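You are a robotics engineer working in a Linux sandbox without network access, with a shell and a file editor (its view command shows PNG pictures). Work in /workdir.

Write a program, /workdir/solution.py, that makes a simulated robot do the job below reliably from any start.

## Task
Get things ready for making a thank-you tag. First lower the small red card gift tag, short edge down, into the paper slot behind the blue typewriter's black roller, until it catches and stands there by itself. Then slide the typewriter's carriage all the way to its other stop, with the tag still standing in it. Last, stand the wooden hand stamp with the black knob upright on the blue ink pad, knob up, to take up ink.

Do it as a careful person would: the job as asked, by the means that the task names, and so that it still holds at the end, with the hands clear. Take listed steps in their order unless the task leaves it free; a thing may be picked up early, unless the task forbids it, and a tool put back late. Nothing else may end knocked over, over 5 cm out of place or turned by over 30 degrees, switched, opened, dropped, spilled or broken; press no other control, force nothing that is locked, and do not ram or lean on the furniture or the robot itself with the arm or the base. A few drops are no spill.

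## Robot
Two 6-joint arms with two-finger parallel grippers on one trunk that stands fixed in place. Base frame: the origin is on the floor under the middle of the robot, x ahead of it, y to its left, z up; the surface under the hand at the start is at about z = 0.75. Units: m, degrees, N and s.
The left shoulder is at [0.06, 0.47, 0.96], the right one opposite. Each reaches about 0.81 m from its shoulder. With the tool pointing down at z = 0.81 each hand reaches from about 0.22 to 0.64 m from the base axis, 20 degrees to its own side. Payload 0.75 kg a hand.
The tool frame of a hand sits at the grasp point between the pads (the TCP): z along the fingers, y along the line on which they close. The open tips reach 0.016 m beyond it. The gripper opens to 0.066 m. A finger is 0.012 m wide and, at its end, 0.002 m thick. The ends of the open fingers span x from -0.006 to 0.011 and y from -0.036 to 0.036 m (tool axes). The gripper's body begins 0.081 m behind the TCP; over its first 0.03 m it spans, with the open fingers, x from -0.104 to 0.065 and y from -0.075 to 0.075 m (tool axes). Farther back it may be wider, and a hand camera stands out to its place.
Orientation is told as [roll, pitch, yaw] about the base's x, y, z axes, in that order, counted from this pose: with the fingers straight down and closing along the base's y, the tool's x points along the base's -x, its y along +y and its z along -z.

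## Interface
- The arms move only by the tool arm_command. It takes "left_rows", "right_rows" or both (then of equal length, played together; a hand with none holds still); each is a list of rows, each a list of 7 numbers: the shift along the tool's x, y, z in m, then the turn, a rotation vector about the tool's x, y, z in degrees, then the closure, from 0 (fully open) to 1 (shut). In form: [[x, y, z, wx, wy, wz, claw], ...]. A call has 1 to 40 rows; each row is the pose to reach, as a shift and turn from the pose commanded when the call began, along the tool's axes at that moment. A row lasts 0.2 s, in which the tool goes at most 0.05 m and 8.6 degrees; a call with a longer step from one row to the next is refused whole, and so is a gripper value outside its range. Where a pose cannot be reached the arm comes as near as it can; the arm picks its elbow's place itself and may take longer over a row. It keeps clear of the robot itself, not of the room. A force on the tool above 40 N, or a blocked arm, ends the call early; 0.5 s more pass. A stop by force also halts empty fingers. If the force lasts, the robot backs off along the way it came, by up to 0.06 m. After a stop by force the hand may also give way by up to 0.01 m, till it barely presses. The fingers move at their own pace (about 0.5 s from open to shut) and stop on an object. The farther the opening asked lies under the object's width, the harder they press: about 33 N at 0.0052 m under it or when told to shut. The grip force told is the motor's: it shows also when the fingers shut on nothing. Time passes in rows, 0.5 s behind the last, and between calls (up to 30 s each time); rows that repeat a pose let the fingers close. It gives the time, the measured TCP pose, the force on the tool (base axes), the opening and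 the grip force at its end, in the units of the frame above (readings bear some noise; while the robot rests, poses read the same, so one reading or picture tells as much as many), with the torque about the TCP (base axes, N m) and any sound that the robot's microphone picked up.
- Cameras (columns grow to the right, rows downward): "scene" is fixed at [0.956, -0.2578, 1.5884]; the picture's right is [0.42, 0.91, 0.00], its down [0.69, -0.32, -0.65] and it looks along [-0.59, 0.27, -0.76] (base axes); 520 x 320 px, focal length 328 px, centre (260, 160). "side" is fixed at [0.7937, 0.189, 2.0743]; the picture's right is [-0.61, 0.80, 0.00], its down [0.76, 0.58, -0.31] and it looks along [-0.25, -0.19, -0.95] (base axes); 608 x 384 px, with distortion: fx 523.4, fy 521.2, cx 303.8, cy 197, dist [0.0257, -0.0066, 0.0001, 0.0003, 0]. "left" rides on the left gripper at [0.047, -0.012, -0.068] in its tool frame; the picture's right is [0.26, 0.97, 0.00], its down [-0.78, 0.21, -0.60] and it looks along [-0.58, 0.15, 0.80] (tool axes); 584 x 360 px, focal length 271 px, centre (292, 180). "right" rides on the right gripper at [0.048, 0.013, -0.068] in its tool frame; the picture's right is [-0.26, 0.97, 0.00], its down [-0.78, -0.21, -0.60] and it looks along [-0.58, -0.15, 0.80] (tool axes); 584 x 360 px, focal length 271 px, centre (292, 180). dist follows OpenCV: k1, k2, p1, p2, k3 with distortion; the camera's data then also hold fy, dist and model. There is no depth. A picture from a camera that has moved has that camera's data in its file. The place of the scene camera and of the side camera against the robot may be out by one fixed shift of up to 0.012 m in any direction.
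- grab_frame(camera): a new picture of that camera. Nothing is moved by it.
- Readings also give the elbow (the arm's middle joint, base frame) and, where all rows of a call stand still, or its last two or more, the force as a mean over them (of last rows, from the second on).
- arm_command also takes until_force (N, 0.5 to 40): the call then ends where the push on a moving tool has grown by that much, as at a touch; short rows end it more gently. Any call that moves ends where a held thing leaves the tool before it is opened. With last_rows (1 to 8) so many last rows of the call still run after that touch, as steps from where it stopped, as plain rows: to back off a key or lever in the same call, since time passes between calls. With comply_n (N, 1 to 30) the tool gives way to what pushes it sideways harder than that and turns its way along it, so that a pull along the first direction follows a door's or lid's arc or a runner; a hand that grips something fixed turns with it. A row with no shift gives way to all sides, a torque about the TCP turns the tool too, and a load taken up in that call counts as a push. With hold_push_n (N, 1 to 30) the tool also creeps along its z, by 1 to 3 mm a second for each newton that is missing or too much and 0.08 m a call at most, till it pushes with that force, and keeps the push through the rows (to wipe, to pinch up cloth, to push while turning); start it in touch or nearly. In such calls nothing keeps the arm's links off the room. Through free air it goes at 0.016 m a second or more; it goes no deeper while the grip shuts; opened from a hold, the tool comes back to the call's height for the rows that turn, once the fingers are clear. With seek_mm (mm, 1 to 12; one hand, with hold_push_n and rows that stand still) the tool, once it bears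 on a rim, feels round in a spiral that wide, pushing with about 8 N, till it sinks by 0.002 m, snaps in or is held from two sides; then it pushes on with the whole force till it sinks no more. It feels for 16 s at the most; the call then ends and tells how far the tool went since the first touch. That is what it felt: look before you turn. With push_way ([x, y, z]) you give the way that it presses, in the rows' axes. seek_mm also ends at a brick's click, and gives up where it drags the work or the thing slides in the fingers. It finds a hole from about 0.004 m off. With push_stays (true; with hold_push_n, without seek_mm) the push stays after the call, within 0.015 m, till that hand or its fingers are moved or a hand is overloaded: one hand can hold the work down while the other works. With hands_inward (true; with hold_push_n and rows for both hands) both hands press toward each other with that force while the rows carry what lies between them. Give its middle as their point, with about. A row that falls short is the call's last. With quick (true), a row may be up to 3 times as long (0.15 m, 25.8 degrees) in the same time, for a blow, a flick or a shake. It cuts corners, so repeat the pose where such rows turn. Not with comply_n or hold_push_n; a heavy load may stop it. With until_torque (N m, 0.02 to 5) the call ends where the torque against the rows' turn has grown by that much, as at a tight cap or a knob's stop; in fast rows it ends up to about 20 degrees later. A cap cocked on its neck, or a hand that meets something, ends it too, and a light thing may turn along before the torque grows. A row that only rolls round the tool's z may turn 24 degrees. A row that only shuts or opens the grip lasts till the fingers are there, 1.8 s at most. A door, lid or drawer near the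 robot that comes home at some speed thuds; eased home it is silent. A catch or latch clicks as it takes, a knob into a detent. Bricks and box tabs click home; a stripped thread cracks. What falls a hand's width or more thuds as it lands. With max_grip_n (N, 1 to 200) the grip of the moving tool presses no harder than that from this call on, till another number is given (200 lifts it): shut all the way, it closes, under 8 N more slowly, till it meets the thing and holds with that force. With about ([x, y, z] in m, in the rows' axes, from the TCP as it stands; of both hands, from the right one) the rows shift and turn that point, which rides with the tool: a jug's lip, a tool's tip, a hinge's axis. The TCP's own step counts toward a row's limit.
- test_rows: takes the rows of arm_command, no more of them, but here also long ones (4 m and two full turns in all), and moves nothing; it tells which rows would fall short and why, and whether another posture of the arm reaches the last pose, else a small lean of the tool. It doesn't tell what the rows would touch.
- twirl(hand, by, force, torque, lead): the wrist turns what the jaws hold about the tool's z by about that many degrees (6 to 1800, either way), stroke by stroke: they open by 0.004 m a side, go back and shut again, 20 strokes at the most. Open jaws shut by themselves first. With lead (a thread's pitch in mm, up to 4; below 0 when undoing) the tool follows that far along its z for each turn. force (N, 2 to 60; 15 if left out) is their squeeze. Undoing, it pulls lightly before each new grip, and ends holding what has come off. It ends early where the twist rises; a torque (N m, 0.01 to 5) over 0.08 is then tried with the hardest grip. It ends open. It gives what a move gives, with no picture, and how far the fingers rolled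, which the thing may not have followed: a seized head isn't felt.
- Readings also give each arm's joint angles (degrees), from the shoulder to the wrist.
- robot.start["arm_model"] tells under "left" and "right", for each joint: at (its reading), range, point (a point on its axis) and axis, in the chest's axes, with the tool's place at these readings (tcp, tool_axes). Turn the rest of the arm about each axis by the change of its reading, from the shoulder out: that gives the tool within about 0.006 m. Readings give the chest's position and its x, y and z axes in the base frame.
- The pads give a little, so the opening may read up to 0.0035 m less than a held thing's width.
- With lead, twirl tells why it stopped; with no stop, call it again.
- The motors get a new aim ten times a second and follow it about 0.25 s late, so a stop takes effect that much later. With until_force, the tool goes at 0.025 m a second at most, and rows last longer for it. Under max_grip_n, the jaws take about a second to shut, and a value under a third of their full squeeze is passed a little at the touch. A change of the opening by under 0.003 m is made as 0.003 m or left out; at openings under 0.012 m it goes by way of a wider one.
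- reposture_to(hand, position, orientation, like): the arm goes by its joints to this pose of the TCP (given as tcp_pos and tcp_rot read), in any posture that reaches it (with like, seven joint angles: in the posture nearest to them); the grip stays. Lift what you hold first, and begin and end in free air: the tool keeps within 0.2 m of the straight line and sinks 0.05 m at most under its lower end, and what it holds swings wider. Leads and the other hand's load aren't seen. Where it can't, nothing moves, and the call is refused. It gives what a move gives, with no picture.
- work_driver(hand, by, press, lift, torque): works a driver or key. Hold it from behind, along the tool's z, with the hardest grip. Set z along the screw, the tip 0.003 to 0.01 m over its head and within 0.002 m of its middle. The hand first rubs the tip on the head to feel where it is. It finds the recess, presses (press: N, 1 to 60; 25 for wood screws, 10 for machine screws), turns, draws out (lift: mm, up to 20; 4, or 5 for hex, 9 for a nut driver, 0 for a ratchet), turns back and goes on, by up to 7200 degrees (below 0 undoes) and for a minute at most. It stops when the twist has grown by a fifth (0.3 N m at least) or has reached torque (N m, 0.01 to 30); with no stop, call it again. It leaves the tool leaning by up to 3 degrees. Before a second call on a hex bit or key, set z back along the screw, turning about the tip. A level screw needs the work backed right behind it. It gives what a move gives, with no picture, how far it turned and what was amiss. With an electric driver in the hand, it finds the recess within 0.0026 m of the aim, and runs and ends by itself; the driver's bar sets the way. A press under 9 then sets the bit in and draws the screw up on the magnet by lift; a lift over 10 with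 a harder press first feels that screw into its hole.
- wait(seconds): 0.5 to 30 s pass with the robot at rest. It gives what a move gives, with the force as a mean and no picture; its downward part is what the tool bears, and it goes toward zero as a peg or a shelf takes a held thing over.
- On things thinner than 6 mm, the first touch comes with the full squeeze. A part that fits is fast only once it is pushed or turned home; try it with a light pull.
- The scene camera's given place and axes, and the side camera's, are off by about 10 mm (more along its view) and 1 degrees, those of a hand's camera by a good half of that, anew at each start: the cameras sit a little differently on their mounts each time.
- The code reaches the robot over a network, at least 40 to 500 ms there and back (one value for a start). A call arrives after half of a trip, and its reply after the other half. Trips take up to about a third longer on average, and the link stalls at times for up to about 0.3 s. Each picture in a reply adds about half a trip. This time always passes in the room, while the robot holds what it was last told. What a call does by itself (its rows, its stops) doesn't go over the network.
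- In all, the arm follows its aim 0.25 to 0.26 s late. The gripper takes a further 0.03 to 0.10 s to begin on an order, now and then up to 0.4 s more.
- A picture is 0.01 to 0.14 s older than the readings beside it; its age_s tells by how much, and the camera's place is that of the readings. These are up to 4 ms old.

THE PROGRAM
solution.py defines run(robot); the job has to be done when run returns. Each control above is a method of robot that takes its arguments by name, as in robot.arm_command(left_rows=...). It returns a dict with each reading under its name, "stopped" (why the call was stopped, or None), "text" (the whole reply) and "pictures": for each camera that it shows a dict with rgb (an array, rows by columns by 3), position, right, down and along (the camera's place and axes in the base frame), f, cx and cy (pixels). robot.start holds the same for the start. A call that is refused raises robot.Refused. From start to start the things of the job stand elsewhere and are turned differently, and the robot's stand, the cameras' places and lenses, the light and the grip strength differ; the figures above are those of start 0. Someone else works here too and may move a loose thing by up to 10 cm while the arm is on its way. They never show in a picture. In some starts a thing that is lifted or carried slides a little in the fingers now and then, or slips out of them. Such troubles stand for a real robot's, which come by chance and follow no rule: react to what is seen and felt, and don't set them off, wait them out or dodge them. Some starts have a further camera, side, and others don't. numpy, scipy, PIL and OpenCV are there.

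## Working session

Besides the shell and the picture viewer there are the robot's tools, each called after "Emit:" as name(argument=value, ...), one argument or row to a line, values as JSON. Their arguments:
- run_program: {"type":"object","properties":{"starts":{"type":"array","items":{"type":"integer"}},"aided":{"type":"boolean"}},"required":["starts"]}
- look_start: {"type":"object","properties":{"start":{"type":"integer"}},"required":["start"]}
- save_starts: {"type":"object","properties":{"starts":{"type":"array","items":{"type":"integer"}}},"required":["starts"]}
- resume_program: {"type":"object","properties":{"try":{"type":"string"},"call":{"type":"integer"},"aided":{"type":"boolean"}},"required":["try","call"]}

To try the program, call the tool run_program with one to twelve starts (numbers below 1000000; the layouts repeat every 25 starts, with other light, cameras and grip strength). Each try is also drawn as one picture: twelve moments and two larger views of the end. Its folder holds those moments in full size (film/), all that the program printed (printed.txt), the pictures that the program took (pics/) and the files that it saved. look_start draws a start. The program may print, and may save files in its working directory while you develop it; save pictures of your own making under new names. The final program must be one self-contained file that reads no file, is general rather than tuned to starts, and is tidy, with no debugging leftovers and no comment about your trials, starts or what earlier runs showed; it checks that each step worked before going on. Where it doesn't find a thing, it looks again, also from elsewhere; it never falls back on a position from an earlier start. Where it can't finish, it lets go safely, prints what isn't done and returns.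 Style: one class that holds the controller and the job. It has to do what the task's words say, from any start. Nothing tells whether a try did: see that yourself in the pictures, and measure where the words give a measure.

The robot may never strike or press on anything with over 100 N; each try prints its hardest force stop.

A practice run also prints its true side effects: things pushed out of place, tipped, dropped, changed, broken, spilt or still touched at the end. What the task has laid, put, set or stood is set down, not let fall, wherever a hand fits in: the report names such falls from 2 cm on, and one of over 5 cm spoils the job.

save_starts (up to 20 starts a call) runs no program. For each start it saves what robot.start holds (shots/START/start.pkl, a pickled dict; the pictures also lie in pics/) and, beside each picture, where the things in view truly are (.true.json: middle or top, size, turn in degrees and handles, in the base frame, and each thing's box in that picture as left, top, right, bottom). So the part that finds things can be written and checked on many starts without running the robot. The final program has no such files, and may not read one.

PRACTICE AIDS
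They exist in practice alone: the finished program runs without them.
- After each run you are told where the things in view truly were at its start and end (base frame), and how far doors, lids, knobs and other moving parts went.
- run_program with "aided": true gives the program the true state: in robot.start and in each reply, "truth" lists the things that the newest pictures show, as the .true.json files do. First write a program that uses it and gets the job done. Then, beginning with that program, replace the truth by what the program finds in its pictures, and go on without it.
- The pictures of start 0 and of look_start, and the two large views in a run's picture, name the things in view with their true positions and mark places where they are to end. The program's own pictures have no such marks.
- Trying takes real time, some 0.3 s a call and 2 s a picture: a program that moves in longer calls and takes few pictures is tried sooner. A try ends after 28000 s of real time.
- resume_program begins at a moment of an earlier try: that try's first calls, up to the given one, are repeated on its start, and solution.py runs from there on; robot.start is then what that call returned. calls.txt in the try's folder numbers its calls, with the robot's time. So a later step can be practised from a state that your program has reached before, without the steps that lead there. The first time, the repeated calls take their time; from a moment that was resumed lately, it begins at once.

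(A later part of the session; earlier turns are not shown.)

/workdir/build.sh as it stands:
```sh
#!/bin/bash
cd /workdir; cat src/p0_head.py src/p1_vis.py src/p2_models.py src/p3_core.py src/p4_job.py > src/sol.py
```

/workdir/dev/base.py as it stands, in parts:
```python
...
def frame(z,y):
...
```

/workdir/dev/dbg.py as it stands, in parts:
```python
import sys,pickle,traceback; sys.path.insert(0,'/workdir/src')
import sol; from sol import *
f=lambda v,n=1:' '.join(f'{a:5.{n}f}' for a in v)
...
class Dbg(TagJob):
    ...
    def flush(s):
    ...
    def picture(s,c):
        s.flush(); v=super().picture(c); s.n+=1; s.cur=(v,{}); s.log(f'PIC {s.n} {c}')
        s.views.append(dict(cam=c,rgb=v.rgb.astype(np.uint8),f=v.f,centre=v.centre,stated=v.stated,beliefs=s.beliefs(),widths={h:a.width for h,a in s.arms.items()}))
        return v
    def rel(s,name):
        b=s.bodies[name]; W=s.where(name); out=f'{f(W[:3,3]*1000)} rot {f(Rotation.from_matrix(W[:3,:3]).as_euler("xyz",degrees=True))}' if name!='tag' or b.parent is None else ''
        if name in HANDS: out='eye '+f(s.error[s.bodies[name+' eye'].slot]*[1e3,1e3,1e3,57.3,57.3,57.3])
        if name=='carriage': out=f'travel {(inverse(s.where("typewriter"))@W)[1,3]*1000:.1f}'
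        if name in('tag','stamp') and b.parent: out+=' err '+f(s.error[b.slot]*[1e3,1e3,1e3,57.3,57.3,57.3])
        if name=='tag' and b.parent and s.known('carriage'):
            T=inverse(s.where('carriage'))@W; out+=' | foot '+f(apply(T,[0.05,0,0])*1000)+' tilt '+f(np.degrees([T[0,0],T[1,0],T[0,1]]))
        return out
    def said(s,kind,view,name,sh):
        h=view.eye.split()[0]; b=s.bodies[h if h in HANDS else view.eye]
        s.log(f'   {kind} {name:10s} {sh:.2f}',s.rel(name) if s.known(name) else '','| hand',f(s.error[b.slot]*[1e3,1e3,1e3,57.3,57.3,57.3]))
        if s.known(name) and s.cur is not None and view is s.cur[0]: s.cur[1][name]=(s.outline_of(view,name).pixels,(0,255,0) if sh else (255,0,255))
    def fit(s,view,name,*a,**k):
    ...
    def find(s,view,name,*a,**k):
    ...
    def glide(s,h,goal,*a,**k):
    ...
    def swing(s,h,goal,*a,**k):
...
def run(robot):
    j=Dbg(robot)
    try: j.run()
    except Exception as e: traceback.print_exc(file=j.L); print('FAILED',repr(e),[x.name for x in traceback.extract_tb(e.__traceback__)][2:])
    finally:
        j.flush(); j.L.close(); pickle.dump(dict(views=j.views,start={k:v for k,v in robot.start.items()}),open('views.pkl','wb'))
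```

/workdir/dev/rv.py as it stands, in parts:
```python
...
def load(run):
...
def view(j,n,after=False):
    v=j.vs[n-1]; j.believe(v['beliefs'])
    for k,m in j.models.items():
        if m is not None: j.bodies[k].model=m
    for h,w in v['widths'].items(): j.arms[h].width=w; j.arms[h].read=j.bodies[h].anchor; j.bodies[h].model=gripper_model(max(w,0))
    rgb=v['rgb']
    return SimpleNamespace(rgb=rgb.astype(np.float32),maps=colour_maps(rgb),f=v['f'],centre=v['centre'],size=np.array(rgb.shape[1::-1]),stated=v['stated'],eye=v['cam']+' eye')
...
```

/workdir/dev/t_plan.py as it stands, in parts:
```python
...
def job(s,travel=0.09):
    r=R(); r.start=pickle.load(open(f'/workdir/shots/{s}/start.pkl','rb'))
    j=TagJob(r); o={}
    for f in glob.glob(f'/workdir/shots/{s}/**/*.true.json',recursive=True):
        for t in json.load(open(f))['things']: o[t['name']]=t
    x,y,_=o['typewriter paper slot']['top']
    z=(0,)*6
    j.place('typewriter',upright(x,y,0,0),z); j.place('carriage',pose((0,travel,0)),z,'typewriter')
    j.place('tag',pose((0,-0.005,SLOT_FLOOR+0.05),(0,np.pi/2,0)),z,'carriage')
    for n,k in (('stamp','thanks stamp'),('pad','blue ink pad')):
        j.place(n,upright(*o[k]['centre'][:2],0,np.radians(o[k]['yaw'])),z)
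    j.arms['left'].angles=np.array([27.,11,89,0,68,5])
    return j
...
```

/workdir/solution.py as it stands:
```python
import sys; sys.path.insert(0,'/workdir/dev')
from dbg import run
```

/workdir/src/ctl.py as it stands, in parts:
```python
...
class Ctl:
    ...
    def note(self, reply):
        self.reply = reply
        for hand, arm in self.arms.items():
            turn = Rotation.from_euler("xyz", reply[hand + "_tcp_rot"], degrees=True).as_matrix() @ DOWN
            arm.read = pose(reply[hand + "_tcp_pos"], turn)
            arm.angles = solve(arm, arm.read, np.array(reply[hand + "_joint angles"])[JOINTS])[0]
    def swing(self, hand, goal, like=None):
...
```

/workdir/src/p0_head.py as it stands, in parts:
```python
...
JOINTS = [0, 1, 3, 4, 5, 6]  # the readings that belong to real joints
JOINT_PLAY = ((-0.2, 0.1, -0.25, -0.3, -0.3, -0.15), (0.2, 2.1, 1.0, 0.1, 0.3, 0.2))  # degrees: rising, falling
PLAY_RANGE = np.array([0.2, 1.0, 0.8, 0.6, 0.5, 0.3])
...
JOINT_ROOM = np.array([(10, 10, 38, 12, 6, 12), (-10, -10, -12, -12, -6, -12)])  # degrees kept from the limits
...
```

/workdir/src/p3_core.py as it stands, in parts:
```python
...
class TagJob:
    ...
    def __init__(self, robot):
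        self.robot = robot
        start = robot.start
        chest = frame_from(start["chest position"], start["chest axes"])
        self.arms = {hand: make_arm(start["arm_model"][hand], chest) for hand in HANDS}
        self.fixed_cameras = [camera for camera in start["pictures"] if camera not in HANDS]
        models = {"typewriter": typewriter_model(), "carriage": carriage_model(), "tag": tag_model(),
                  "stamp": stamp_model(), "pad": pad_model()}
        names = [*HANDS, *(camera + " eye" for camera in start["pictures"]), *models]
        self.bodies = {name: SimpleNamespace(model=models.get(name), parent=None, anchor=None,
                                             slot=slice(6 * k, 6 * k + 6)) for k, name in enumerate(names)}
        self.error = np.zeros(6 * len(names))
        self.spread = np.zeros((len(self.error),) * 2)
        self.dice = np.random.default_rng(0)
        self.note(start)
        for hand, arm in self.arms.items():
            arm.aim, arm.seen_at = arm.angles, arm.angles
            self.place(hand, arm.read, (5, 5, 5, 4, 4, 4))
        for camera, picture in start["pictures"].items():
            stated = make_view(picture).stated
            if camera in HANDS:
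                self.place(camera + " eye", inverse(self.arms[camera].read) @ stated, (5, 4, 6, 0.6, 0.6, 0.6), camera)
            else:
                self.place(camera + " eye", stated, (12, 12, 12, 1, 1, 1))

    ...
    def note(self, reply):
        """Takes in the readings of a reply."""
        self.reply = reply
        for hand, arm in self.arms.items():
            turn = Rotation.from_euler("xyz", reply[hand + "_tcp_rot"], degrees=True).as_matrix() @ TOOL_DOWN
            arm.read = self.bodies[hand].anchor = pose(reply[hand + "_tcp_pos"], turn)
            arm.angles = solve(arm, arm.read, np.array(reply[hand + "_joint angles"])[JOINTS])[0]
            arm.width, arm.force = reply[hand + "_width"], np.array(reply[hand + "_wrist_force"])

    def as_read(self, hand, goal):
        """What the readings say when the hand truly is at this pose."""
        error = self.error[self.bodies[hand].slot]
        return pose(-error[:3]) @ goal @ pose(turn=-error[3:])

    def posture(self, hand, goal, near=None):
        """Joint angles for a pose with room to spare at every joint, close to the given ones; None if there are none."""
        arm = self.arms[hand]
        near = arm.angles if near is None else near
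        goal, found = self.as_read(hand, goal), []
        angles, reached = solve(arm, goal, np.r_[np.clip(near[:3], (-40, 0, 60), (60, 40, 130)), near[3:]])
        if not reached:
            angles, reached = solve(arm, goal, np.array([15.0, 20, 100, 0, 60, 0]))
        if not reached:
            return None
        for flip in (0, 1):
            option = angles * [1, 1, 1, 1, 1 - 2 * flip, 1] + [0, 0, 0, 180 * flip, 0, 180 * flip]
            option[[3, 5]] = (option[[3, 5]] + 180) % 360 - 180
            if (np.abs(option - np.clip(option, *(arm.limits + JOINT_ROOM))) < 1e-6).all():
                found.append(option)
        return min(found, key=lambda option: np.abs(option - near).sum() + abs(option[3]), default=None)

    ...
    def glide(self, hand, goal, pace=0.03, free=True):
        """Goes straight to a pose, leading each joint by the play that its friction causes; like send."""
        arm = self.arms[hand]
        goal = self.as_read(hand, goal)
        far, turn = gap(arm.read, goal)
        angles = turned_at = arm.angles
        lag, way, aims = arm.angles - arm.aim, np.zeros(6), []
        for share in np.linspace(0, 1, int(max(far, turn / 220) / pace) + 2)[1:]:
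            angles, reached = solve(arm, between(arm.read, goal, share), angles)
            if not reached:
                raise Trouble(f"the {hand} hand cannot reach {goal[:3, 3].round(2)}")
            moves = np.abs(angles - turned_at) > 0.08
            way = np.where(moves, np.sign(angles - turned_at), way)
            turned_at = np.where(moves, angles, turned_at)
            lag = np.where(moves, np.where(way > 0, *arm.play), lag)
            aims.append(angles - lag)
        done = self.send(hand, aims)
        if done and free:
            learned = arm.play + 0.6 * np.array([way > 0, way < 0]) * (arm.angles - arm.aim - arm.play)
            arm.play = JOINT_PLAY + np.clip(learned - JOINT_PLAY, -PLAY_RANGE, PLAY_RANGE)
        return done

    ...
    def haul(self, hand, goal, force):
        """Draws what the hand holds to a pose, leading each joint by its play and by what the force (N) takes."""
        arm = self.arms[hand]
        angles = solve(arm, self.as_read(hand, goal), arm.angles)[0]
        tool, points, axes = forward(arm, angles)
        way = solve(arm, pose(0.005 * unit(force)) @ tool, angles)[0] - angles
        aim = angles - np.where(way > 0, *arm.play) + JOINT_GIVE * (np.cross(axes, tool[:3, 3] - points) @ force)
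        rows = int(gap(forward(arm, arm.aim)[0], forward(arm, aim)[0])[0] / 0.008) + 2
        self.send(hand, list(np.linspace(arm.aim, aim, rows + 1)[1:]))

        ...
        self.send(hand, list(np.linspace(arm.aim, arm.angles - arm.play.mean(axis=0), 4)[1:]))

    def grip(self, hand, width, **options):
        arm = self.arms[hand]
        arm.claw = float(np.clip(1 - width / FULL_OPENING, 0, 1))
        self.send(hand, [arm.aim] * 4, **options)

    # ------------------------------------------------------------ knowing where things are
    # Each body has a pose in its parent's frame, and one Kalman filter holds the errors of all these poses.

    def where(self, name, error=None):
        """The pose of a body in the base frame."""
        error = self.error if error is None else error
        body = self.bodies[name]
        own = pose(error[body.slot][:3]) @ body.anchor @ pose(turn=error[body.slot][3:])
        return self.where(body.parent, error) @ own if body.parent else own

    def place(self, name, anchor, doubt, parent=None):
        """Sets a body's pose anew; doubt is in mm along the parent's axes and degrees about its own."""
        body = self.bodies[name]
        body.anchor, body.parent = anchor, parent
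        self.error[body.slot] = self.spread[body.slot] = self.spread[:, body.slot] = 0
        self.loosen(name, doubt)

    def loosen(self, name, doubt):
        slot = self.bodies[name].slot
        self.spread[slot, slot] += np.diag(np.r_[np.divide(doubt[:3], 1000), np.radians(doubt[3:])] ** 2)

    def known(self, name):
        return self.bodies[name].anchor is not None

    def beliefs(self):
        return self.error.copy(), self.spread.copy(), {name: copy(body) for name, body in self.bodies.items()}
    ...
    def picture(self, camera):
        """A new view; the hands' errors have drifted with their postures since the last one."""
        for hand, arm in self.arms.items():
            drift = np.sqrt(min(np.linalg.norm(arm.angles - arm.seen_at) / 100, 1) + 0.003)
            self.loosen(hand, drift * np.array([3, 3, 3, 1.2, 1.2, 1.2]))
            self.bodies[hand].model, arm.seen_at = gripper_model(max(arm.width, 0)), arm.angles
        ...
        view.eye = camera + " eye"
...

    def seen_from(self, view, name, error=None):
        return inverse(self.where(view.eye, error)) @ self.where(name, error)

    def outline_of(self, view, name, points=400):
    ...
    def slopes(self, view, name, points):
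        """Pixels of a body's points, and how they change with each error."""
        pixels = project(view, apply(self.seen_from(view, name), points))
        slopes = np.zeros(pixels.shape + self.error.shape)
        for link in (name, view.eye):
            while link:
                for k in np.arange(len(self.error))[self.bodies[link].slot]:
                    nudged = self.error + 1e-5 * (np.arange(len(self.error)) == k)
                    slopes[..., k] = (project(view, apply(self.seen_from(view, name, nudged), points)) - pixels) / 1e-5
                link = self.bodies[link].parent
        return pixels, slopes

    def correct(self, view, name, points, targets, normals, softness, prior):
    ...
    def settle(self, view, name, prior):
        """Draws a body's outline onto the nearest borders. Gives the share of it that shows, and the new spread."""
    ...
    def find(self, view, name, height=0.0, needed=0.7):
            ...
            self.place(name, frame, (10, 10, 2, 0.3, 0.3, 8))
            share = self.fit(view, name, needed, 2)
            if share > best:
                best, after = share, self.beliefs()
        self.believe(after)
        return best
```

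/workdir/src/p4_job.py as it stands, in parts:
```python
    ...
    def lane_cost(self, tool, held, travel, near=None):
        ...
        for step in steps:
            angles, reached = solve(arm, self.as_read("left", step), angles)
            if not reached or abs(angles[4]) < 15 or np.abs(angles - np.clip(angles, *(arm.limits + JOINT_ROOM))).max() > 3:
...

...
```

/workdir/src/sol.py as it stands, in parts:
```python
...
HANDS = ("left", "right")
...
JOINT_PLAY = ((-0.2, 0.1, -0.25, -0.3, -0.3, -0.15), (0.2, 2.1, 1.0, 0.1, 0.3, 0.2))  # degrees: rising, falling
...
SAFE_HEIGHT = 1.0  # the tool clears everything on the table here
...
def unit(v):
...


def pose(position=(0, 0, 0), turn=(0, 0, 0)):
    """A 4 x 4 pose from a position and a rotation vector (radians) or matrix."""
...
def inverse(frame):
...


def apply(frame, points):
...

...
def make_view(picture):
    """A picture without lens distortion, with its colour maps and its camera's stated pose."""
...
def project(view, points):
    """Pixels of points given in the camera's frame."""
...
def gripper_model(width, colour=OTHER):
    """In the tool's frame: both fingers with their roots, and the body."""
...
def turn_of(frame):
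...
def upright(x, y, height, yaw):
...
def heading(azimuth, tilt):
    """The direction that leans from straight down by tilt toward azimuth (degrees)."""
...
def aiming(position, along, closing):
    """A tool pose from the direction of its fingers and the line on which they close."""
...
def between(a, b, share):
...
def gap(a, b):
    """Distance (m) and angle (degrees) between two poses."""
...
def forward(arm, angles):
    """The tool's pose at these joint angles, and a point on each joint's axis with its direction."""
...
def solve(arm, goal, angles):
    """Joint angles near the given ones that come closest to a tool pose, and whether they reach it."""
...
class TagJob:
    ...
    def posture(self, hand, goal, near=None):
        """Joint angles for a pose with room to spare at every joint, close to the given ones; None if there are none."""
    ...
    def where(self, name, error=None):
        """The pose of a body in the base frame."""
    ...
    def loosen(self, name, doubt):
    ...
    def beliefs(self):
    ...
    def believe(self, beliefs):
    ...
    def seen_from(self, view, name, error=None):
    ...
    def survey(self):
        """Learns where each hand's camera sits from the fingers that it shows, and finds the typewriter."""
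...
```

```bash
cd /workdir && cat > dev/cal.py <<'EOF'
import sys,pickle; sys.path.insert(0,'/workdir/src'); sys.path.insert(0,'/workdir/dev')
from dbg import *
def run(robot):
    j=Dbg(robot); rec=[]
    j.survey()
    rng=np.random.default_rng(1)
    T=j.where('typewriter')
    for hand,side in zip(HANDS[::-1],(-1,1)):
        n=0
        for k in range(3000):
            az=rng.uniform(0,360); tilt=rng.uniform(0,55); 
            along=heading(az,tilt); roll=rng.uniform(0,360)
            tool=aiming((0,0,0),along,heading(roll,90))
            eye=j.bodies[hand+' eye'].anchor
            d=tool[:3,:3]@unit([-0.45,-5*eye[1,3],1])
            if d[2]>-0.5: continue
            z=rng.uniform(0.99,1.06)
            target=apply(T,(-0.13,0,0.06)); camz=z+(tool[:3,:3]@eye[:3,3])[2]
            cam=target-d*(target[2]-camz)/d[2]
            tool[:3,3]=cam-tool[:3,:3]@eye[:3,3]
            if apply(tool,gripper_model(0.066).marks)[:,2].min()<0.95: continue
            near=j.arms[hand].angles.copy()
            if n%4==3: near[3:]=[-60,-60,60]
            q=j.posture(hand,tool,near)
            if q is None: continue
            try: j.swing(hand,tool,q)
            except Trouble as e: print(e); continue
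            if n%2: 
                try: j.glide(hand,pose((0,0,0.02))@j.where(hand))
                except Trouble: pass
            v=j.picture(hand); b=j.beliefs()
            j.loosen(hand,(10,10,10,3,3,3))
            sh=j.fit(v,'typewriter',0.85,10) or j.find(v,'typewriter',0,0.85)
            if sh: j.fit(v,'carriage')
            a=j.arms[hand]
            rec.append(dict(hand=hand,share=sh,seen=j.seen_from(v,'typewriter'),eye=inverse(j.where(hand))@j.where(hand+' eye'),q=a.angles,aim=a.aim,read=a.read,n=j.n,F=a.force,M=j.reply[hand+'_torque']))
            j.believe(b); n+=1
            if n>=18: break
        j.swing(hand,aiming((0.38,side*0.48,SAFE_HEIGHT),heading(180,15),(0,1,0)))
    j.flush(); pickle.dump(dict(views=j.views,start=dict(robot.start)),open('views.pkl','wb'))
    pickle.dump(rec,open('cal.pkl','wb')); print([round(r['share'],2) for r in rec])
EOF
cp solution.py dev/wrap_dbg.py; sed 's/from dbg/from cal/' dev/wrap_dbg.py > solution.py; cat solution.py
```

```text
import sys; sys.path.insert(0,'/workdir/dev')
from cal import run
```

Emit:
run_program(
  starts=[3,6,9],
)

```text
start 3: the program ran to its end; ended at 253 s after 100 calls; force stops 0; side effects: typewriter carriage was not taken as far as it goes; picture: runs/016_start3/film.png
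truly, at the start (base frame, m): gift tag middle [0.53, -0.33, 0.819], turned -90.0 degrees; typewriter paper slot top [0.486, -0.05, 0.833], turned -90.0 degrees; typewriter carriage middle [0.469, -0.048, 0.846], slid to 0.0 (shut 0.0, open 0.09); thanks stamp middle [0.378, 0.185, 0.784], turned -127.0 degrees; blue ink pad middle [0.562, 0.267, 0.757], turned 142.0 degrees; digit 1 key middle [0.328, 0.062, 0.819], slid to -0.0 (shut 0.0, open 0.009); digit 2 key middle [0.328, 0.04, 0.819], slid to -0.0 (shut 0.0, open 0.009); digit 6 key middle [0.328, -0.05, 0.819], slid to -0.0 (shut 0.0, open 0.009); digit 7 key middle [0.328, -0.073, 0.819], slid to -0.0 (shut 0.0, open 0.009); digit 5 key middle [0.328, -0.028, 0.819], slid to -0.0 (shut 0.0, open 0.009); letter q key middle [0.307, 0.051, 0.81], slid to -0.0 (shut 0.0, open 0.009); digit 8 key middle [0.328, -0.095, 0.819], slid to -0.0 (shut 0.0, open 0.009); digit 4 key middle [0.328, -0.005, 0.819], slid to -0.0 (shut 0.0, open 0.009); letter y key middle [0.307, -0.061, 0.81], slid to -0.0 (shut 0.0, open 0.009); letter t key middle [0.307, -0.039, 0.81], slid to -0.0 (shut 0.0, open 0.009); digit 9 key middle [0.328, -0.118, 0.819], slid to -0.0 (shut 0.0, open 0.009)
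truly, at the end (base frame, m): gift tag middle [0.53, -0.33, 0.819], turned -90.0 degrees; typewriter paper slot top [0.486, -0.05, 0.833], turned -90.0 degrees; typewriter carriage middle [0.469, -0.048, 0.846], slid to 0.0 (shut 0.0, open 0.09); thanks stamp middle [0.378, 0.185, 0.784], turned -127.0 degrees; blue ink pad middle [0.562, 0.267, 0.757], turned 142.0 degrees; gum arabic pot middle [0.53, -0.33, 0.784], turned -90.0 degrees; letter p key middle [0.307, -0.151, 0.81], slid to -0.0 (shut 0.0, open 0.009); digit 0 key middle [0.328, -0.14, 0.819], slid to -0.0 (shut 0.0, open 0.009); letter l key middle [0.286, -0.14, 0.801], slid to -0.0 (shut 0.0, open 0.009); letter o key middle [0.307, -0.129, 0.81], slid to -0.0 (shut 0.0, open 0.009); digit 9 key middle [0.328, -0.118, 0.819], slid to -0.0 (shut 0.0, open 0.009); letter k key middle [0.286, -0.118, 0.801], slid to -0.0 (shut 0.0, open 0.009); letter i key middle [0.307, -0.106, 0.81], slid to -0.0 (shut 0.0, open 0.009); digit 8 key middle [0.328, -0.095, 0.819], slid to -0.0 (shut 0.0, open 0.009); letter m key middle [0.265, -0.106, 0.792], slid to -0.0 (shut 0.0, open 0.009); letter j key middle [0.286, -0.095, 0.801], slid to -0.0 (shut 0.0, open 0.009)
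truly, parts that move: typewriter carriage slides from 0 (shut) to 90 (open) mm: 0 at the start, 0 to 0 on the way, 0 at the end; digit 1 key slides from 0 (shut) to 9 (open) mm: -0 at the start, -0 to -0 on the way, -0 at the end; digit 2 key slides from 0 (shut) to 9 (open) mm: -0 at the start, -0 to -0 on the way, -0 at the end; digit 6 key slides from 0 (shut) to 9 (open) mm: -0 at the start, -0 to -0 on the way, -0 at the end; digit 7 key slides from 0 (shut) to 9 (open) mm: -0 at the start, -0 to -0 on the way, -0 at the end; digit 5 key slides from 0 (shut) to 9 (open) mm: -0 at the start, -0 to -0 on the way, -0 at the end; letter q key slides from 0 (shut) to 9 (open) mm: -0 at the start, -0 to -0 on the way, -0 at the end; digit 8 key slides from 0 (shut) to 9 (open) mm: -0 at the start, -0 to -0 on the way, -0 at the end
[np.float64(0.91), np.float64(0.95), np.float64(0.95), np.float64(0.97), np.float64(0.99), np.float64(0.98), np.float64(0.85), np.float64(0.99), np.float64(0.94), np.float64(0.91), np.float64(0.98), 0, np.float64(0.99), np.float64(0.98), 0, np.float64(0.97), np.float64(0.98), np.float64(0.99), np.float64(0.98), np.float64(1.0), np.float64(0.97), np.float64(1.0), np.float64(0.98), np.float64(0.95), np.float64(0.99), np.float64(0.99), np.float64(0.98), np.float64(0.97), np.float64(0.97), np.float64(0.95), np.float64(0.9), np.float64(1.0), np.float64(1.0), np.float64(0.99), np.float64(0.98), 0]

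start 6: the program ran to its end; ended at 209 s after 100 calls; force stops 0; side effects: typewriter carriage was not taken as far as it goes; picture: runs/016_start6/film.png
truly, at the start (base frame, m): gift tag middle [0.53, -0.33, 0.819], turned -90.0 degrees; typewriter paper slot top [0.486, -0.05, 0.833], turned -90.0 degrees; typewriter carriage middle [0.469, -0.048, 0.846], slid to 0.0 (shut 0.0, open 0.09); thanks stamp middle [0.31, 0.379, 0.784], turned -95.0 degrees; blue ink pad middle [0.5, 0.383, 0.757], turned 175.0 degrees; digit 8 key middle [0.328, -0.095, 0.819], slid to -0.0 (shut 0.0, open 0.009); digit 7 key middle [0.328, -0.072, 0.819], slid to -0.0 (shut 0.0, open 0.009); digit 9 key middle [0.328, -0.117, 0.819], slid to -0.0 (shut 0.0, open 0.009); digit 6 key middle [0.328, -0.05, 0.819], slid to -0.0 (shut 0.0, open 0.009); digit 0 key middle [0.328, -0.14, 0.819], slid to -0.0 (shut 0.0, open 0.009); digit 5 key middle [0.328, -0.027, 0.819], slid to -0.0 (shut 0.0, open 0.009); letter u key middle [0.307, -0.084, 0.81], slid to -0.0 (shut 0.0, open 0.009); letter i key middle [0.307, -0.106, 0.81], slid to -0.0 (shut 0.0, open 0.009); letter y key middle [0.307, -0.061, 0.81], slid to -0.0 (shut 0.0, open 0.009); letter o key middle [0.307, -0.129, 0.81], slid to -0.0 (shut 0.0, open 0.009); digit 4 key middle [0.328, -0.005, 0.819], slid to -0.0 (shut 0.0, open 0.009)
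truly, at the end (base frame, m): gift tag middle [0.53, -0.33, 0.819], turned -90.0 degrees; typewriter paper slot top [0.486, -0.05, 0.833], turned -90.0 degrees; typewriter carriage middle [0.469, -0.048, 0.846], slid to 0.0 (shut 0.0, open 0.09); thanks stamp middle [0.31, 0.379, 0.784], turned -95.0 degrees; blue ink pad middle [0.5, 0.383, 0.757], turned 175.0 degrees; gum arabic pot middle [0.53, -0.33, 0.784], turned -90.0 degrees; letter p key middle [0.307, -0.151, 0.81], slid to -0.0 (shut 0.0, open 0.009); digit 0 key middle [0.328, -0.14, 0.819], slid to -0.0 (shut 0.0, open 0.009); letter l key middle [0.286, -0.14, 0.801], slid to -0.0 (shut 0.0, open 0.009); letter o key middle [0.307, -0.129, 0.81], slid to -0.0 (shut 0.0, open 0.009); digit 9 key middle [0.328, -0.117, 0.819], slid to -0.0 (shut 0.0, open 0.009); letter k key middle [0.286, -0.117, 0.801], slid to -0.0 (shut 0.0, open 0.009); letter i key middle [0.307, -0.106, 0.81], slid to -0.0 (shut 0.0, open 0.009); digit 8 key middle [0.328, -0.095, 0.819], slid to -0.0 (shut 0.0, open 0.009)
truly, parts that move: typewriter carriage slides from 0 (shut) to 90 (open) mm: 0 at the start, 0 to 0 on the way, 0 at the end; digit 8 key slides from 0 (shut) to 9 (open) mm: -0 at the start, -0 to -0 on the way, -0 at the end; digit 7 key slides from 0 (shut) to 9 (open) mm: -0 at the start, -0 to -0 on the way, -0 at the end; digit 9 key slides from 0 (shut) to 9 (open) mm: -0 at the start, -0 to -0 on the way, -0 at the end; digit 6 key slides from 0 (shut) to 9 (open) mm: -0 at the start, -0 to -0 on the way, -0 at the end; digit 0 key slides from 0 (shut) to 9 (open) mm: -0 at the start, -0 to -0 on the way, -0 at the end; digit 5 key slides from 0 (shut) to 9 (open) mm: -0 at the start, -0 to -0 on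 the way, -0 at the end; letter u key slides from 0 (shut) to 9 (open) mm: -0 at the start, -0 to -0 on the way, -0 at the end
[np.float64(0.91), np.float64(0.94), np.float64(0.99), np.float64(0.99), np.float64(0.99), np.float64(0.98), np.float64(0.9), np.float64(0.99), np.float64(0.98), np.float64(0.98), np.float64(0.86), np.float64(0.98), np.float64(0.86), np.float64(0.96), np.float64(0.99), np.float64(1.0), np.float64(0.97), np.float64(0.99), np.float64(0.97), np.float64(0.98), np.float64(0.99), np.float64(0.99), np.float64(0.98), np.float64(0.99), np.float64(0.95), np.float64(0.97), np.float64(0.99), np.float64(0.99), np.float64(0.97), np.float64(1.0), np.float64(0.98), np.float64(0.96), np.float64(0.87), np.float64(0.98), np.float64(0.93), np.float64(0.98)]

start 9: the program ran to its end; ended at 215 s after 100 calls; force stops 0; side effects: typewriter carriage was not taken as far as it goes; picture: runs/016_start9/film.png
truly, at the start (base frame, m): gift tag middle [0.53, -0.33, 0.819], turned -90.0 degrees; typewriter paper slot top [0.486, -0.05, 0.833], turned -90.0 degrees; typewriter carriage middle [0.469, -0.048, 0.846], slid to 0.0 (shut 0.0, open 0.09); thanks stamp middle [0.382, 0.171, 0.784], turned -120.0 degrees; blue ink pad middle [0.577, 0.358, 0.757], turned 115.0 degrees; digit 8 key middle [0.328, -0.095, 0.819], slid to -0.0 (shut 0.0, open 0.009); digit 7 key middle [0.328, -0.073, 0.819], slid to -0.0 (shut 0.0, open 0.009); digit 9 key middle [0.328, -0.118, 0.819], slid to -0.0 (shut 0.0, open 0.009); digit 6 key middle [0.328, -0.05, 0.819], slid to -0.0 (shut 0.0, open 0.009); digit 0 key middle [0.328, -0.14, 0.819], slid to -0.0 (shut 0.0, open 0.009); letter u key middle [0.307, -0.084, 0.81], slid to -0.0 (shut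 0.0, open 0.009); letter i key middle [0.307, -0.106, 0.81], slid to -0.0 (shut 0.0, open 0.009); letter y key middle [0.307, -0.061, 0.81], slid to -0.0 (shut 0.0, open 0.009); letter o key middle [0.307, -0.129, 0.81], slid to -0.0 (shut 0.0, open 0.009); digit 5 key middle [0.328, -0.028, 0.819], slid to -0.0 (shut 0.0, open 0.009); letter t key middle [0.307, -0.039, 0.81], slid to -0.0 (shut 0.0, open 0.009)
truly, at the end (base frame, m): gift tag middle [0.53, -0.33, 0.819], turned -90.0 degrees; typewriter paper slot top [0.486, -0.05, 0.833], turned -90.0 degrees; typewriter carriage middle [0.469, -0.048, 0.846], slid to 0.0 (shut 0.0, open 0.09); thanks stamp middle [0.382, 0.171, 0.784], turned -120.0 degrees; blue ink pad middle [0.577, 0.358, 0.757], turned 115.0 degrees; gum arabic pot middle [0.53, -0.33, 0.784], turned -90.0 degrees; letter p key middle [0.307, -0.151, 0.81], slid to -0.0 (shut 0.0, open 0.009); digit 0 key middle [0.328, -0.14, 0.819], slid to -0.0 (shut 0.0, open 0.009); letter l key middle [0.286, -0.14, 0.801], slid to -0.0 (shut 0.0, open 0.009); letter o key middle [0.307, -0.129, 0.81], slid to -0.0 (shut 0.0, open 0.009); digit 9 key middle [0.328, -0.118, 0.819], slid to -0.0 (shut 0.0, open 0.009); letter k key middle [0.286, -0.118, 0.801], slid to -0.0 (shut 0.0, open 0.009); letter i key middle [0.307, -0.106, 0.81], slid to -0.0 (shut 0.0, open 0.009); digit 8 key middle [0.328, -0.095, 0.819], slid to -0.0 (shut 0.0, open 0.009); letter m key middle [0.265, -0.106, 0.792], slid to -0.0 (shut 0.0, open 0.009); letter j key middle [0.286, -0.095, 0.801], slid to -0.0 (shut 0.0, open 0.009)
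truly, parts that move: typewriter carriage slides from 0 (shut) to 90 (open) mm: 0 at the start, 0 to 0 on the way, 0 at the end; digit 8 key slides from 0 (shut) to 9 (open) mm: -0 at the start, -0 to -0 on the way, -0 at the end; digit 7 key slides from 0 (shut) to 9 (open) mm: -0 at the start, -0 to -0 on the way, -0 at the end; digit 9 key slides from 0 (shut) to 9 (open) mm: -0 at the start, -0 to -0 on the way, -0 at the end; digit 6 key slides from 0 (shut) to 9 (open) mm: -0 at the start, -0 to -0 on the way, -0 at the end; digit 0 key slides from 0 (shut) to 9 (open) mm: -0 at the start, -0 to -0 on the way, -0 at the end; letter u key slides from 0 (shut) to 9 (open) mm: -0 at the start, -0 to -0 on the way, -0 at the end; letter i key slides from 0 (shut) to 9 (open) mm: -0 at the start, -0 to -0 on the way, -0 at the end
[np.float64(0.9), np.float64(0.96), np.float64(0.98), np.float64(0.99), np.float64(0.98), np.float64(0.88), np.float64(0.99), np.float64(0.98), np.float64(0.98), 0, np.float64(0.99), np.float64(0.96), 0, np.float64(0.97), np.float64(0.98), np.float64(0.99), np.float64(0.98), np.float64(0.98), np.float64(0.99), np.float64(0.97), np.float64(0.99), np.float64(0.99), np.float64(0.97), np.float64(0.98), np.float64(0.99), np.float64(0.98), np.float64(0.99), np.float64(0.99), np.float64(0.98), np.float64(0.98), np.float64(0.99), np.float64(0.99), np.float64(0.99), np.float64(0.98), np.float64(0.95), 0]
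```

```bash
cd /workdir && cp dev/wrap_dbg.py solution.py && cat > dev/t_cal.py <<'EOF'
import sys,pickle; sys.path.insert(0,'/workdir/dev')
from rv import *
from scipy.optimize import least_squares
np.set_printoptions(precision=2,suppress=True,linewidth=200)
T=upright(0.486,-0.05,0,0)
for s in (3,6,9):
    j=load(f'016_start{s}'); rec=pickle.load(open(f'/workdir/runs/016_start{s}/cal.pkl','rb'))
    for h in HANDS:
        rs=[r for r in rec if r['hand']==h and r['share']>0.93]; arm=j.arms[h]
        eye0=np.median([r['eye'] for r in rs],axis=0); eye0=pose(eye0[:3,3],Rotation.from_matrix(eye0[:3,:3]).as_matrix())
        cams=[T@inverse(r['seen']) for r in rs]
        def grav(q):
            tool,p,a=forward(arm,q); out=np.zeros(6)
            ms=[((p[1]+p[2])/2,1.5,2),((p[2]+p[4])/2,1.2,3),(p[4],.6,4),((tool[:3,3]+p[5])/2,.9,6)]
            for c,m,n in ms: out[:n]+=(np.cross(c-p[:n],[0,0,-9.81*m])*a[:n]).sum(1)
            return out
        G=[grav(r['q']) for r in rs]
        def res(x,mode):
            out=[]
            for r,c,g in zip(rs,cams,G):
                q=r['q']+(x[:6] if 'j' in mode else 0)+(x[12:18]*g if 'g' in mode else 0)+(x[24:30]*np.clip((r['q']-r['aim']-np.mean(JOINT_PLAY,axis=0))/np.diff(JOINT_PLAY,axis=0)[0]*2,-1,1) if 'b' in mode else 0)
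                H=forward(arm,q)[0]
                if 'p' in mode: H=pose(x[18:21]/1000)@H@pose(turn=np.radians(x[21:24]))
                H=H@(pose(x[6:9]/1000,np.radians(x[9:12])) if 'e' in mode else np.eye(4))
                Ht=c@inverse(eye0)
                d=inverse(H)@Ht
                out.append(np.r_[(Ht-H)[:3,3]*1000,np.degrees(turn_of(d))*3])
            return np.r_[np.ravel(out),x*0.05]
        for mode in ('','p','j','jg','je','jge','jgeb'):
            o=least_squares(res,np.zeros(30),args=(mode,)); e=o.fun[:-30].reshape(-1,6)
            print(s,h[0],f'{mode:5s}',len(rs),'rms',np.sqrt((e**2).mean(0))/[1,1,1,3,3,3],*[o.x[a:a+6] for k,a in zip('jegpb',range(0,30,6)) if k in mode])
EOF
python3 dev/t_cal.py
```

```text
3 l       16 rms [ 6.88 11.56  6.3   3.63  2.86  1.07]
3 l p     16 rms [4.59 5.82 6.16 2.99 2.81 0.96] [-5.12 -9.98 -1.33 -2.06  0.5  -0.5 ]
3 l j     16 rms [2.2  2.32 1.66 0.41 0.76 0.18] [ 2.32  0.11  0.46 -4.51 -2.58  3.88]
3 l jg    16 rms [2.07 2.13 0.94 0.47 0.62 0.23] [ 2.37  0.55  5.63 -4.61 -2.59  4.02] [-0.   -0.04 -0.8  -0.38 -0.49 -0.06]
3 l je    16 rms [1.32 1.28 1.05 0.43 0.36 0.17] [ 2.31  0.15  0.43 -4.31 -2.88  1.9 ] [ 2.88 -0.78  0.39 -0.25  0.77 -1.9 ]
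3 l jge   16 rms [1.28 1.3  0.92 0.43 0.37 0.17] [ 2.32  0.15  2.52 -4.34 -2.88  1.92] [ 2.76 -0.77  0.65 -0.24  0.77 -1.91] [-0.   -0.   -0.34  0.06  0.46  0.32]
3 l jgeb  16 rms [1.24 1.28 0.78 0.44 0.36 0.18] [ 2.32  0.13  2.25 -4.32 -2.9   1.9 ] [ 2.77 -0.66  0.47 -0.31  0.74 -1.9 ] [-0.    0.01 -0.3   0.1   0.49  0.37] [ 0.02 -0.02 -0.12 -0.01 -0.2  -0.04]
3 r       13 rms [6.41 4.09 4.14 2.41 2.43 3.12]
3 r p     13 rms [3.56 1.6  3.71 2.22 2.31 0.82] [-5.33  3.76  1.84 -0.97 -0.71 -3.02]
3 r j     13 rms [2.48 2.39 2.38 0.45 0.39 0.22] [-0.27 -1.1   1.15  2.83 -2.13 -3.95]
3 r jg    13 rms [2.25 2.1  1.17 0.44 0.45 0.25] [-0.21 -1.93  4.65  2.7  -2.13 -3.83] [ 0.    0.07 -0.53  0.12 -0.63  0.07]
3 r je    13 rms [1.05 1.42 1.81 0.31 0.23 0.2 ] [-0.37 -0.75  1.2   3.   -2.69 -2.03] [ 4.07  0.12 -2.6   0.34  0.36 -2.04]
3 r jge   13 rms [1.01 1.34 1.01 0.3  0.31 0.22] [-0.33 -1.72  1.41  2.9  -2.58 -2.  ] [ 3.69  0.06 -1.79  0.32  0.33 -1.99] [-0.    0.08 -0.03  0.22 -0.17  0.1 ]
3 r jgeb  13 rms [1.1  1.31 0.96 0.3  0.3  0.2 ] [-0.32 -1.81  1.54  2.92 -2.49 -2.  ] [ 3.42  0.16 -1.17  0.29  0.33 -1.99] [-0.    0.09 -0.05  0.3  -0.14  0.09] [-0.06  0.01 -0.03 -0.1  -0.   -0.09]
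6 l       16 rms [3.6  4.06 1.82 0.79 1.08 0.5 ]
6 l p     16 rms [3.16 3.46 1.77 0.76 0.77 0.2 ] [ 1.72  2.11  0.44 -0.19  0.76  0.46]
6 l j     16 rms [2.24 2.02 1.43 0.38 0.34 0.15] [-0.21  0.57 -1.05 -0.15  1.76 -0.61]
6 l jg    16 rms [1.85 1.67 1.06 0.41 0.41 0.25] [-0.2   1.04  2.22 -0.17  1.6  -0.62] [-0.   -0.05 -0.47 -0.77 -0.65 -0.05]
6 l je    16 rms [1.02 0.87 1.04 0.21 0.27 0.15] [-0.25  0.36 -0.88 -0.    1.46 -0.34] [ 2.65  0.38  1.79 -0.31  0.29  0.34]
6 l jge   16 rms [1.   0.88 1.03 0.2  0.26 0.15] [-0.25  0.52 -0.62 -0.    1.45 -0.34] [ 2.71  0.34  1.99 -0.31  0.32  0.33] [ 0.   -0.01 -0.05  0.04  0.34  0.26]
6 l jgeb  16 rms [0.98 0.78 0.7  0.2  0.29 0.15] [-0.26  0.25 -1.45  0.03  1.45 -0.35] [ 2.68  0.48  1.89 -0.33  0.3   0.36] [0.   0.01 0.09 0.08 0.24 0.27] [ 0.03 -0.   -0.18  0.   -0.08 -0.05]
6 r       14 rms [3.3  5.39 1.3  1.02 1.53 0.29]
6 r p     14 rms [2.76 2.26 1.3  0.94 0.9  0.27] [ 1.82 -4.89  0.07 -0.38  1.24 -0.11]
6 r j     14 rms [2.2  1.48 1.12 0.38 0.65 0.16] [-0.95  0.27 -0.48  1.04  1.65 -1.24]
6 r jg    14 rms [2.03 1.07 0.91 0.36 0.57 0.09] [-0.96  0.86  3.19  1.06  1.64 -1.27] [ 0.   -0.07 -0.56 -0.62 -0.72 -0.07]
6 r je    14 rms [0.63 0.69 0.85 0.26 0.25 0.19] [-0.98  0.14 -0.44  1.01  1.34 -0.63] [ 2.53 -0.54  1.28 -0.    0.75 -0.63]
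6 r jge   14 rms [0.55 0.71 0.81 0.27 0.23 0.13] [-0.99  0.63  1.41  1.03  1.27 -0.64] [ 2.53 -0.57  0.85 -0.01  0.72 -0.64] [-0.   -0.05 -0.29 -0.17  0.21  0.66]
6 r jgeb  14 rms [0.53 0.68 0.78 0.26 0.24 0.11] [-1.    0.54  0.94  1.07  1.32 -0.66] [ 2.51 -0.56  1.21 -0.    0.72 -0.66] [ 0.   -0.04 -0.22 -0.12  0.24  0.63] [-0.02 -0.03 -0.11 -0.03 -0.07 -0.05]
9 l       17 rms [2.23 2.09 1.59 0.67 0.66 2.71]
9 l p     17 rms [1.78 2.08 1.55 0.66 0.65 0.29] [-1.35  0.21 -0.37 -0.01  0.15 -2.7 ]
9 l j     17 rms [1.71 1.99 1.49 0.43 0.47 0.16] [-0.12 -0.19  0.27  0.72 -0.17  2.42]
9 l jg    17 rms [1.47 1.55 1.01 0.47 0.35 0.26] [-0.09 -0.41  3.92  0.68 -0.21  2.49] [ 0.    0.01 -0.54 -0.37 -0.98  0.4 ]
9 l je    17 rms [0.73 0.71 0.99 0.2  0.19 0.14] [-0.13 -0.27  0.27  0.93 -0.41  1.19] [ 2.75 -0.13  1.44 -0.32  0.48 -1.18]
9 l jge   17 rms [0.72 0.68 0.83 0.18 0.16 0.12] [-0.13 -0.88  0.97  0.94 -0.43  1.17] [ 2.69 -0.09  1.91 -0.33  0.52 -1.16] [ 0.    0.04 -0.1   0.19  0.06  0.01]
9 l jgeb  17 rms [0.77 0.66 0.7  0.16 0.16 0.11] [-0.13 -0.93  0.72  0.93 -0.42  1.17] [ 2.5  -0.11  2.14 -0.33  0.5  -1.16] [ 0.    0.05 -0.05  0.23 -0.01 -0.02] [-0.03 -0.04 -0.1  -0.06 -0.06 -0.06]
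9 r       14 rms [6.37 2.73 5.41 2.71 2.85 2.43]
9 r p     14 rms [3.69 2.6  5.36 1.7  2.84 0.94] [-5.19 -0.83  0.75 -2.1   0.19  2.25]
9 r j     14 rms [2.05 2.25 2.1  0.38 0.29 0.15] [-1.16 -1.07  1.33  4.2  -1.03  0.31]
9 r jg    14 rms [2.09 2.09 1.27 0.4  0.3  0.17] [-1.13 -1.79  4.74  4.14 -1.12  0.38] [-0.    0.06 -0.52 -0.15 -0.19 -0.5 ]
9 r je    14 rms [0.85 0.97 1.6  0.21 0.25 0.22] [-1.28 -0.75  1.39  4.28 -1.58  0.08] [ 3.85  0.43 -2.37  0.31  0.23  0.09]
9 r jge   14 rms [0.9  0.89 0.94 0.22 0.28 0.2 ] [-1.26 -1.58  1.95  4.26 -1.57  0.11] [ 3.61  0.34 -1.98  0.35  0.24  0.11] [ 0.    0.07 -0.08  0.06 -0.2  -0.75]
9 r jgeb  14 rms [0.78 0.8  0.68 0.22 0.31 0.2 ] [-1.28 -1.85  2.67  4.28 -1.48  0.13] [ 3.31  0.29 -0.84  0.37  0.31  0.14] [-0.    0.09 -0.2   0.31  0.11 -0.46] [-0.12  0.06 -0.08 -0.2  -0.09  0.02]
```

```bash
cd /workdir && cp -r src src_v1 && python3 - <<'EOF'
import re
def sub(path,a,b,n=1):
    s=open(path).read(); assert s.count(a)>=1,(path,a); assert n!=1 or s.count(a)==1,(path,a,s.count(a)); open(path,'w').write(s.replace(a,b))
C='src/p3_core.py'
sub(C,'''        names = [*HANDS, *(camera + " eye" for camera in start["pictures"]), *models]
        self.bodies = {name: SimpleNamespace(model=models.get(name), parent=None, anchor=None,
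                                             slot=slice(6 * k, 6 * k + 6)) for k, name in enumerate(names)}
''','''        names = [*HANDS, *(hand + " arm" for hand in HANDS), *(camera + " eye" for camera in start["pictures"]), *models]
        self.bodies = {name: SimpleNamespace(model=models.get(name), parent=None, anchor=None,
                                             slot=slice(6 * k, 6 * k + 6)) for k, name in enumerate(names)}
''')
sub(C,'''            self.place(hand, arm.read, (5, 5, 5, 4, 4, 4))
''','''            self.place(hand + " arm", None, JOINT_DOUBT)
            self.place(hand, pose(FINGER_MIDDLE), (1, 1, 2, 0.4, 0.6, 0.3), hand + " arm")
''')
sub(C,'''            arm.read = self.bodies[hand].anchor = pose(reply[hand + "_tcp_pos"], turn)
''','''            arm.read = pose(reply[hand + "_tcp_pos"], turn)
''')
sub(C,'''    def as_read(self, hand, goal):
        """What the readings say when the hand truly is at this pose."""
        error = self.error[self.bodies[hand].slot]
        return pose(-error[:3]) @ goal @ pose(turn=-error[3:])
''','''    def reach(self, hand, goal, near):
        """The joint readings, near the given ones, at which the hand truly is at a pose, and whether it gets there."""
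        offsets = self.error[self.bodies[hand + " arm"].slot]
        angles, reached = solve(self.arms[hand], goal @ inverse(self.on_parent(hand, self.error)), near + offsets)
        return angles - offsets, reached
''')
sub(C,'''        goal, found = self.as_read(hand, goal), []
        angles, reached = solve(arm, goal, np.r_[np.clip(near[:3], (-40, 0, 60), (60, 40, 130)), near[3:]])
        if not reached:
            angles, reached = solve(arm, goal, np.array([15.0, 20, 100, 0, 60, 0]))
        if not reached:
            return None
        for flip in (0, 1):
            option = angles * [1, 1, 1, 1, 1 - 2 * flip, 1] + [0, 0, 0, 180 * flip, 0, 180 * flip]
            option[[3, 5]] = (option[[3, 5]] + 180) % 360 - 180
            if (np.abs(option - np.clip(option, *(arm.limits + JOINT_ROOM))) < 1e-6).all():
                found.append(option)
''','''        angles, reached = self.reach(hand, goal, np.r_[np.clip(near[:3], (-40, 0, 60), (60, 40, 130)), near[3:]])
        if not reached:
            angles, reached = self.reach(hand, goal, np.array([15.0, 20, 100, 0, 60, 0]))
        found = []
        for flip in (0, 1) if reached else ():
            option = angles * [1, 1, 1, 1, 1 - 2 * flip, 1] + [0, 0, 0, 180 * flip, 0, 180 * flip]
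            option[[3, 5]] = (option[[3, 5]] + 180) % 360 - 180
            option, fine = self.reach(hand, goal, option)
            if fine and np.allclose(option, np.clip(option, *(arm.limits + JOINT_ROOM))):
                found.append(option)
''')
sub(C,'''        goal = self.as_read(hand, goal)
        far, turn = gap(arm.read, goal)
''','''        origin = self.where(hand)
        far, turn = gap(origin, goal)
''')
sub(C,"solve(arm, between(arm.read, goal, share), angles)","self.reach(hand, between(origin, goal, share), angles)")
sub(C,"angles = solve(arm, self.as_read(hand, goal), arm.angles)[0]","angles = self.reach(hand, goal, arm.angles)[0]")
sub(C,'''    # Each body has a pose in its parent's frame, and one Kalman filter holds the errors of all these poses.

    def where(self, name, error=None):
        """The pose of a body in the base frame."""
        error = self.error if error is None else error
        body = self.bodies[name]
        own = pose(error[body.slot][:3]) @ body.anchor @ pose(turn=error[body.slot][3:])
        return self.where(body.parent, error) @ own if body.parent else own
''','''    # Each body has a pose in its parent's frame, and one Kalman filter holds the errors of all these poses
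    # (mm and degrees). An arm's errors are the offsets of its six joint readings.

    def on_parent(self, name, error):
        body = self.bodies[name]
        error = error[body.slot]
        if name.endswith(" arm"):
            arm = self.arms[name.split()[0]]
            return forward(arm, arm.angles + error)[0]
        return pose(error[:3] / 1000) @ body.anchor @ pose(turn=np.radians(error[3:]))

    def where(self, name, error=None):
        """The pose of a body in the base frame."""
        error = self.error if error is None else error
        parent = self.bodies[name].parent
        return self.where(parent, error) @ self.on_parent(name, error) if parent else self.on_parent(name, error)
''')
sub(C,"np.diag(np.r_[np.divide(doubt[:3], 1000), np.radians(doubt[3:])] ** 2)","np.diag(np.square(doubt))")
sub(C,'''min(np.linalg.norm(arm.angles - arm.seen_at) / 100, 1) + 0.003)
            self.loosen(hand, drift * np.array([3, 3, 3, 1.2, 1.2, 1.2]))''','''min(np.linalg.norm(arm.angles - arm.seen_at) / 100, 1) + 0.03)
            self.loosen(hand, drift * np.array([1.3, 1.3, 1.3, 0.3, 0.3, 0.3]))''')
sub(C,'''        pixels = project(view, apply(self.seen_from(view, name), points))
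        slopes = np.zeros(pixels.shape + self.error.shape)
        for link in (name, view.eye):
            while link:
                for k in np.arange(len(self.error))[self.bodies[link].slot]:
                    nudged = self.error + 1e-5 * (np.arange(len(self.error)) == k)
                    slopes[..., k] = (project(view, apply(self.seen_from(view, name, nudged), points)) - pixels) / 1e-5
                link = self.bodies[link].parent
        return pixels, slopes
''','''        eye, placed = inverse(self.where(view.eye)), apply(self.where(name), points)
        pixels = project(view, apply(eye, placed))
        slopes = np.zeros(pixels.shape + self.error.shape)
        for link, sign in ((name, 1), (view.eye, -1)):
            while link:
                body, undone = self.bodies[link], inverse(self.where(link))
                parent = self.where(body.parent) if body.parent else np.eye(4)
                for k in range(body.slot.start, body.slot.stop):
                    nudged = self.on_parent(link, self.error + 0.001 * (np.arange(len(self.error)) == k))
                    moved = project(view, apply(eye @ parent @ nudged @ undone, placed))
                    slopes[..., k] += sign * (moved - pixels) / 0.001
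                link = body.parent
        return pixels, slopes
''')
sub(C,'''    def seen_from(self, view, name, error=None):
        return inverse(self.where(view.eye, error)) @ self.where(name, error)
''','''    def seen_from(self, view, name):
        return inverse(self.where(view.eye)) @ self.where(name)
''')
sub(C,'''    def where(self, name, error=None):
        """The pose of a body in the base frame."""
        error = self.error if error is None else error
        parent = self.bodies[name].parent
        return self.where(parent, error) @ self.on_parent(name, error) if parent else self.on_parent(name, error)
''','''    def where(self, name):
        """The pose of a body in the base frame."""
        parent, own = self.bodies[name].parent, self.on_parent(name, self.error)
        return self.where(parent) @ own if parent else own
''')
sub(C,'''            share = self.fit(view, name, needed, 2)
            if share > best:
                best, after = share, self.beliefs()
        self.believe(after)
        return best''','''            prior, spread = self.error, self.spread
            share = self.fit(view, name, needed, 2)
            if share > best:
                self.spread = spread
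                self.loosen(name, (300, 300, 0, 0, 0, 90))  # the guess itself is no evidence
                self.spread = self.settle(view, name, prior)[1]
                best, after = share, self.beliefs()
        self.believe(after)
        return best''')
sub('src/p0_head.py','JOINT_PLAY =','JOINT_DOUBT = (1.5, 1, 1.2, 3, 2.5, 3)  # degrees by which they may be off\nFINGER_MIDDLE = (0.003, 0, 0)\nJOINT_PLAY =')
sub('src/p4_job.py','solve(arm, self.as_read("left", step), angles)','self.reach("left", step, angles)')
D='dev/dbg.py'
s=open(D).read().replace('*[1e3,1e3,1e3,57.3,57.3,57.3]','').replace("widths={h:a.width for h,a in s.arms.items()}","widths={h:a.width for h,a in s.arms.items()},angles={h:a.angles for h,a in s.arms.items()}")
s=s.replace("b=s.bodies[h if h in HANDS else view.eye]","b=s.bodies[h+' arm' if h in HANDS else view.eye]").replace("'| hand',f(s.error[b.slot]))","'| q',f(s.error[b.slot]),'| h',f(s.error[s.bodies[h].slot]) if h in HANDS else '')")
open(D,'w').write(s)
s=open('dev/rv.py').read().replace("j.arms[h].read=j.bodies[h].anchor;","j.arms[h].angles=v['angles'][h];"); open('dev/rv.py','w').write(s)
EOF
grep -n "known(" src/p3_core.py; ls shots/0/pics shots/0; ls shots | tr '\n' ' '
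```

```text
188:    def known(self, name):
214:                 if body.model is not None and self.known(other)]
shots/0:
pics
start.pkl

shots/0/pics:
000_left.json
000_left.png
000_left.true.json
000_right.json
000_right.png
000_right.true.json
000_scene.json
000_scene.png
000_scene.true.json
000_side.json
000_side.png
000_side.true.json
0 1 10 11 12 13 14 15 16 17 18 19 2 20 21 22 23 24 25 26 27 28 29 3 30 31 32 33 34 35 36 37 38 39 4 5 6 7 8 9 
```

```bash
cd /workdir && python3 - <<'EOF'
import pickle,numpy as np,cv2,glob
# plan views of the left part of the table from the scene camera
import sys; sys.path.insert(0,'src_v1')
from sol import *
ims=[]
for s in range(25):
    st=pickle.load(open(f'shots/{s}/start.pkl','rb'))
    p=st['pictures'].get('side') or st['pictures']['scene']
    v=make_view(p)
    x,y=np.meshgrid(np.arange(0.95,0.1,-0.003),np.arange(0.7,-0.6,-0.003),indexing='ij')
    px=project(v,apply(inverse(v.stated),np.stack([x,y,np.full(x.shape,0.75)],-1))).astype(np.float32)
    im=cv2.remap(v.rgb,px,None,cv2.INTER_LINEAR)[...,::-1].astype(np.uint8).copy()
    cv2.putText(im,str(s),(4,20),0,.7,(0,255,0),2); ims.append(im)
rows=[np.hstack(ims[i:i+4]) for i in range(0,24,4)]
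cv2.imwrite('/tmp/m.jpg',np.vstack(rows))
EOF
```

```text
(no output)
```

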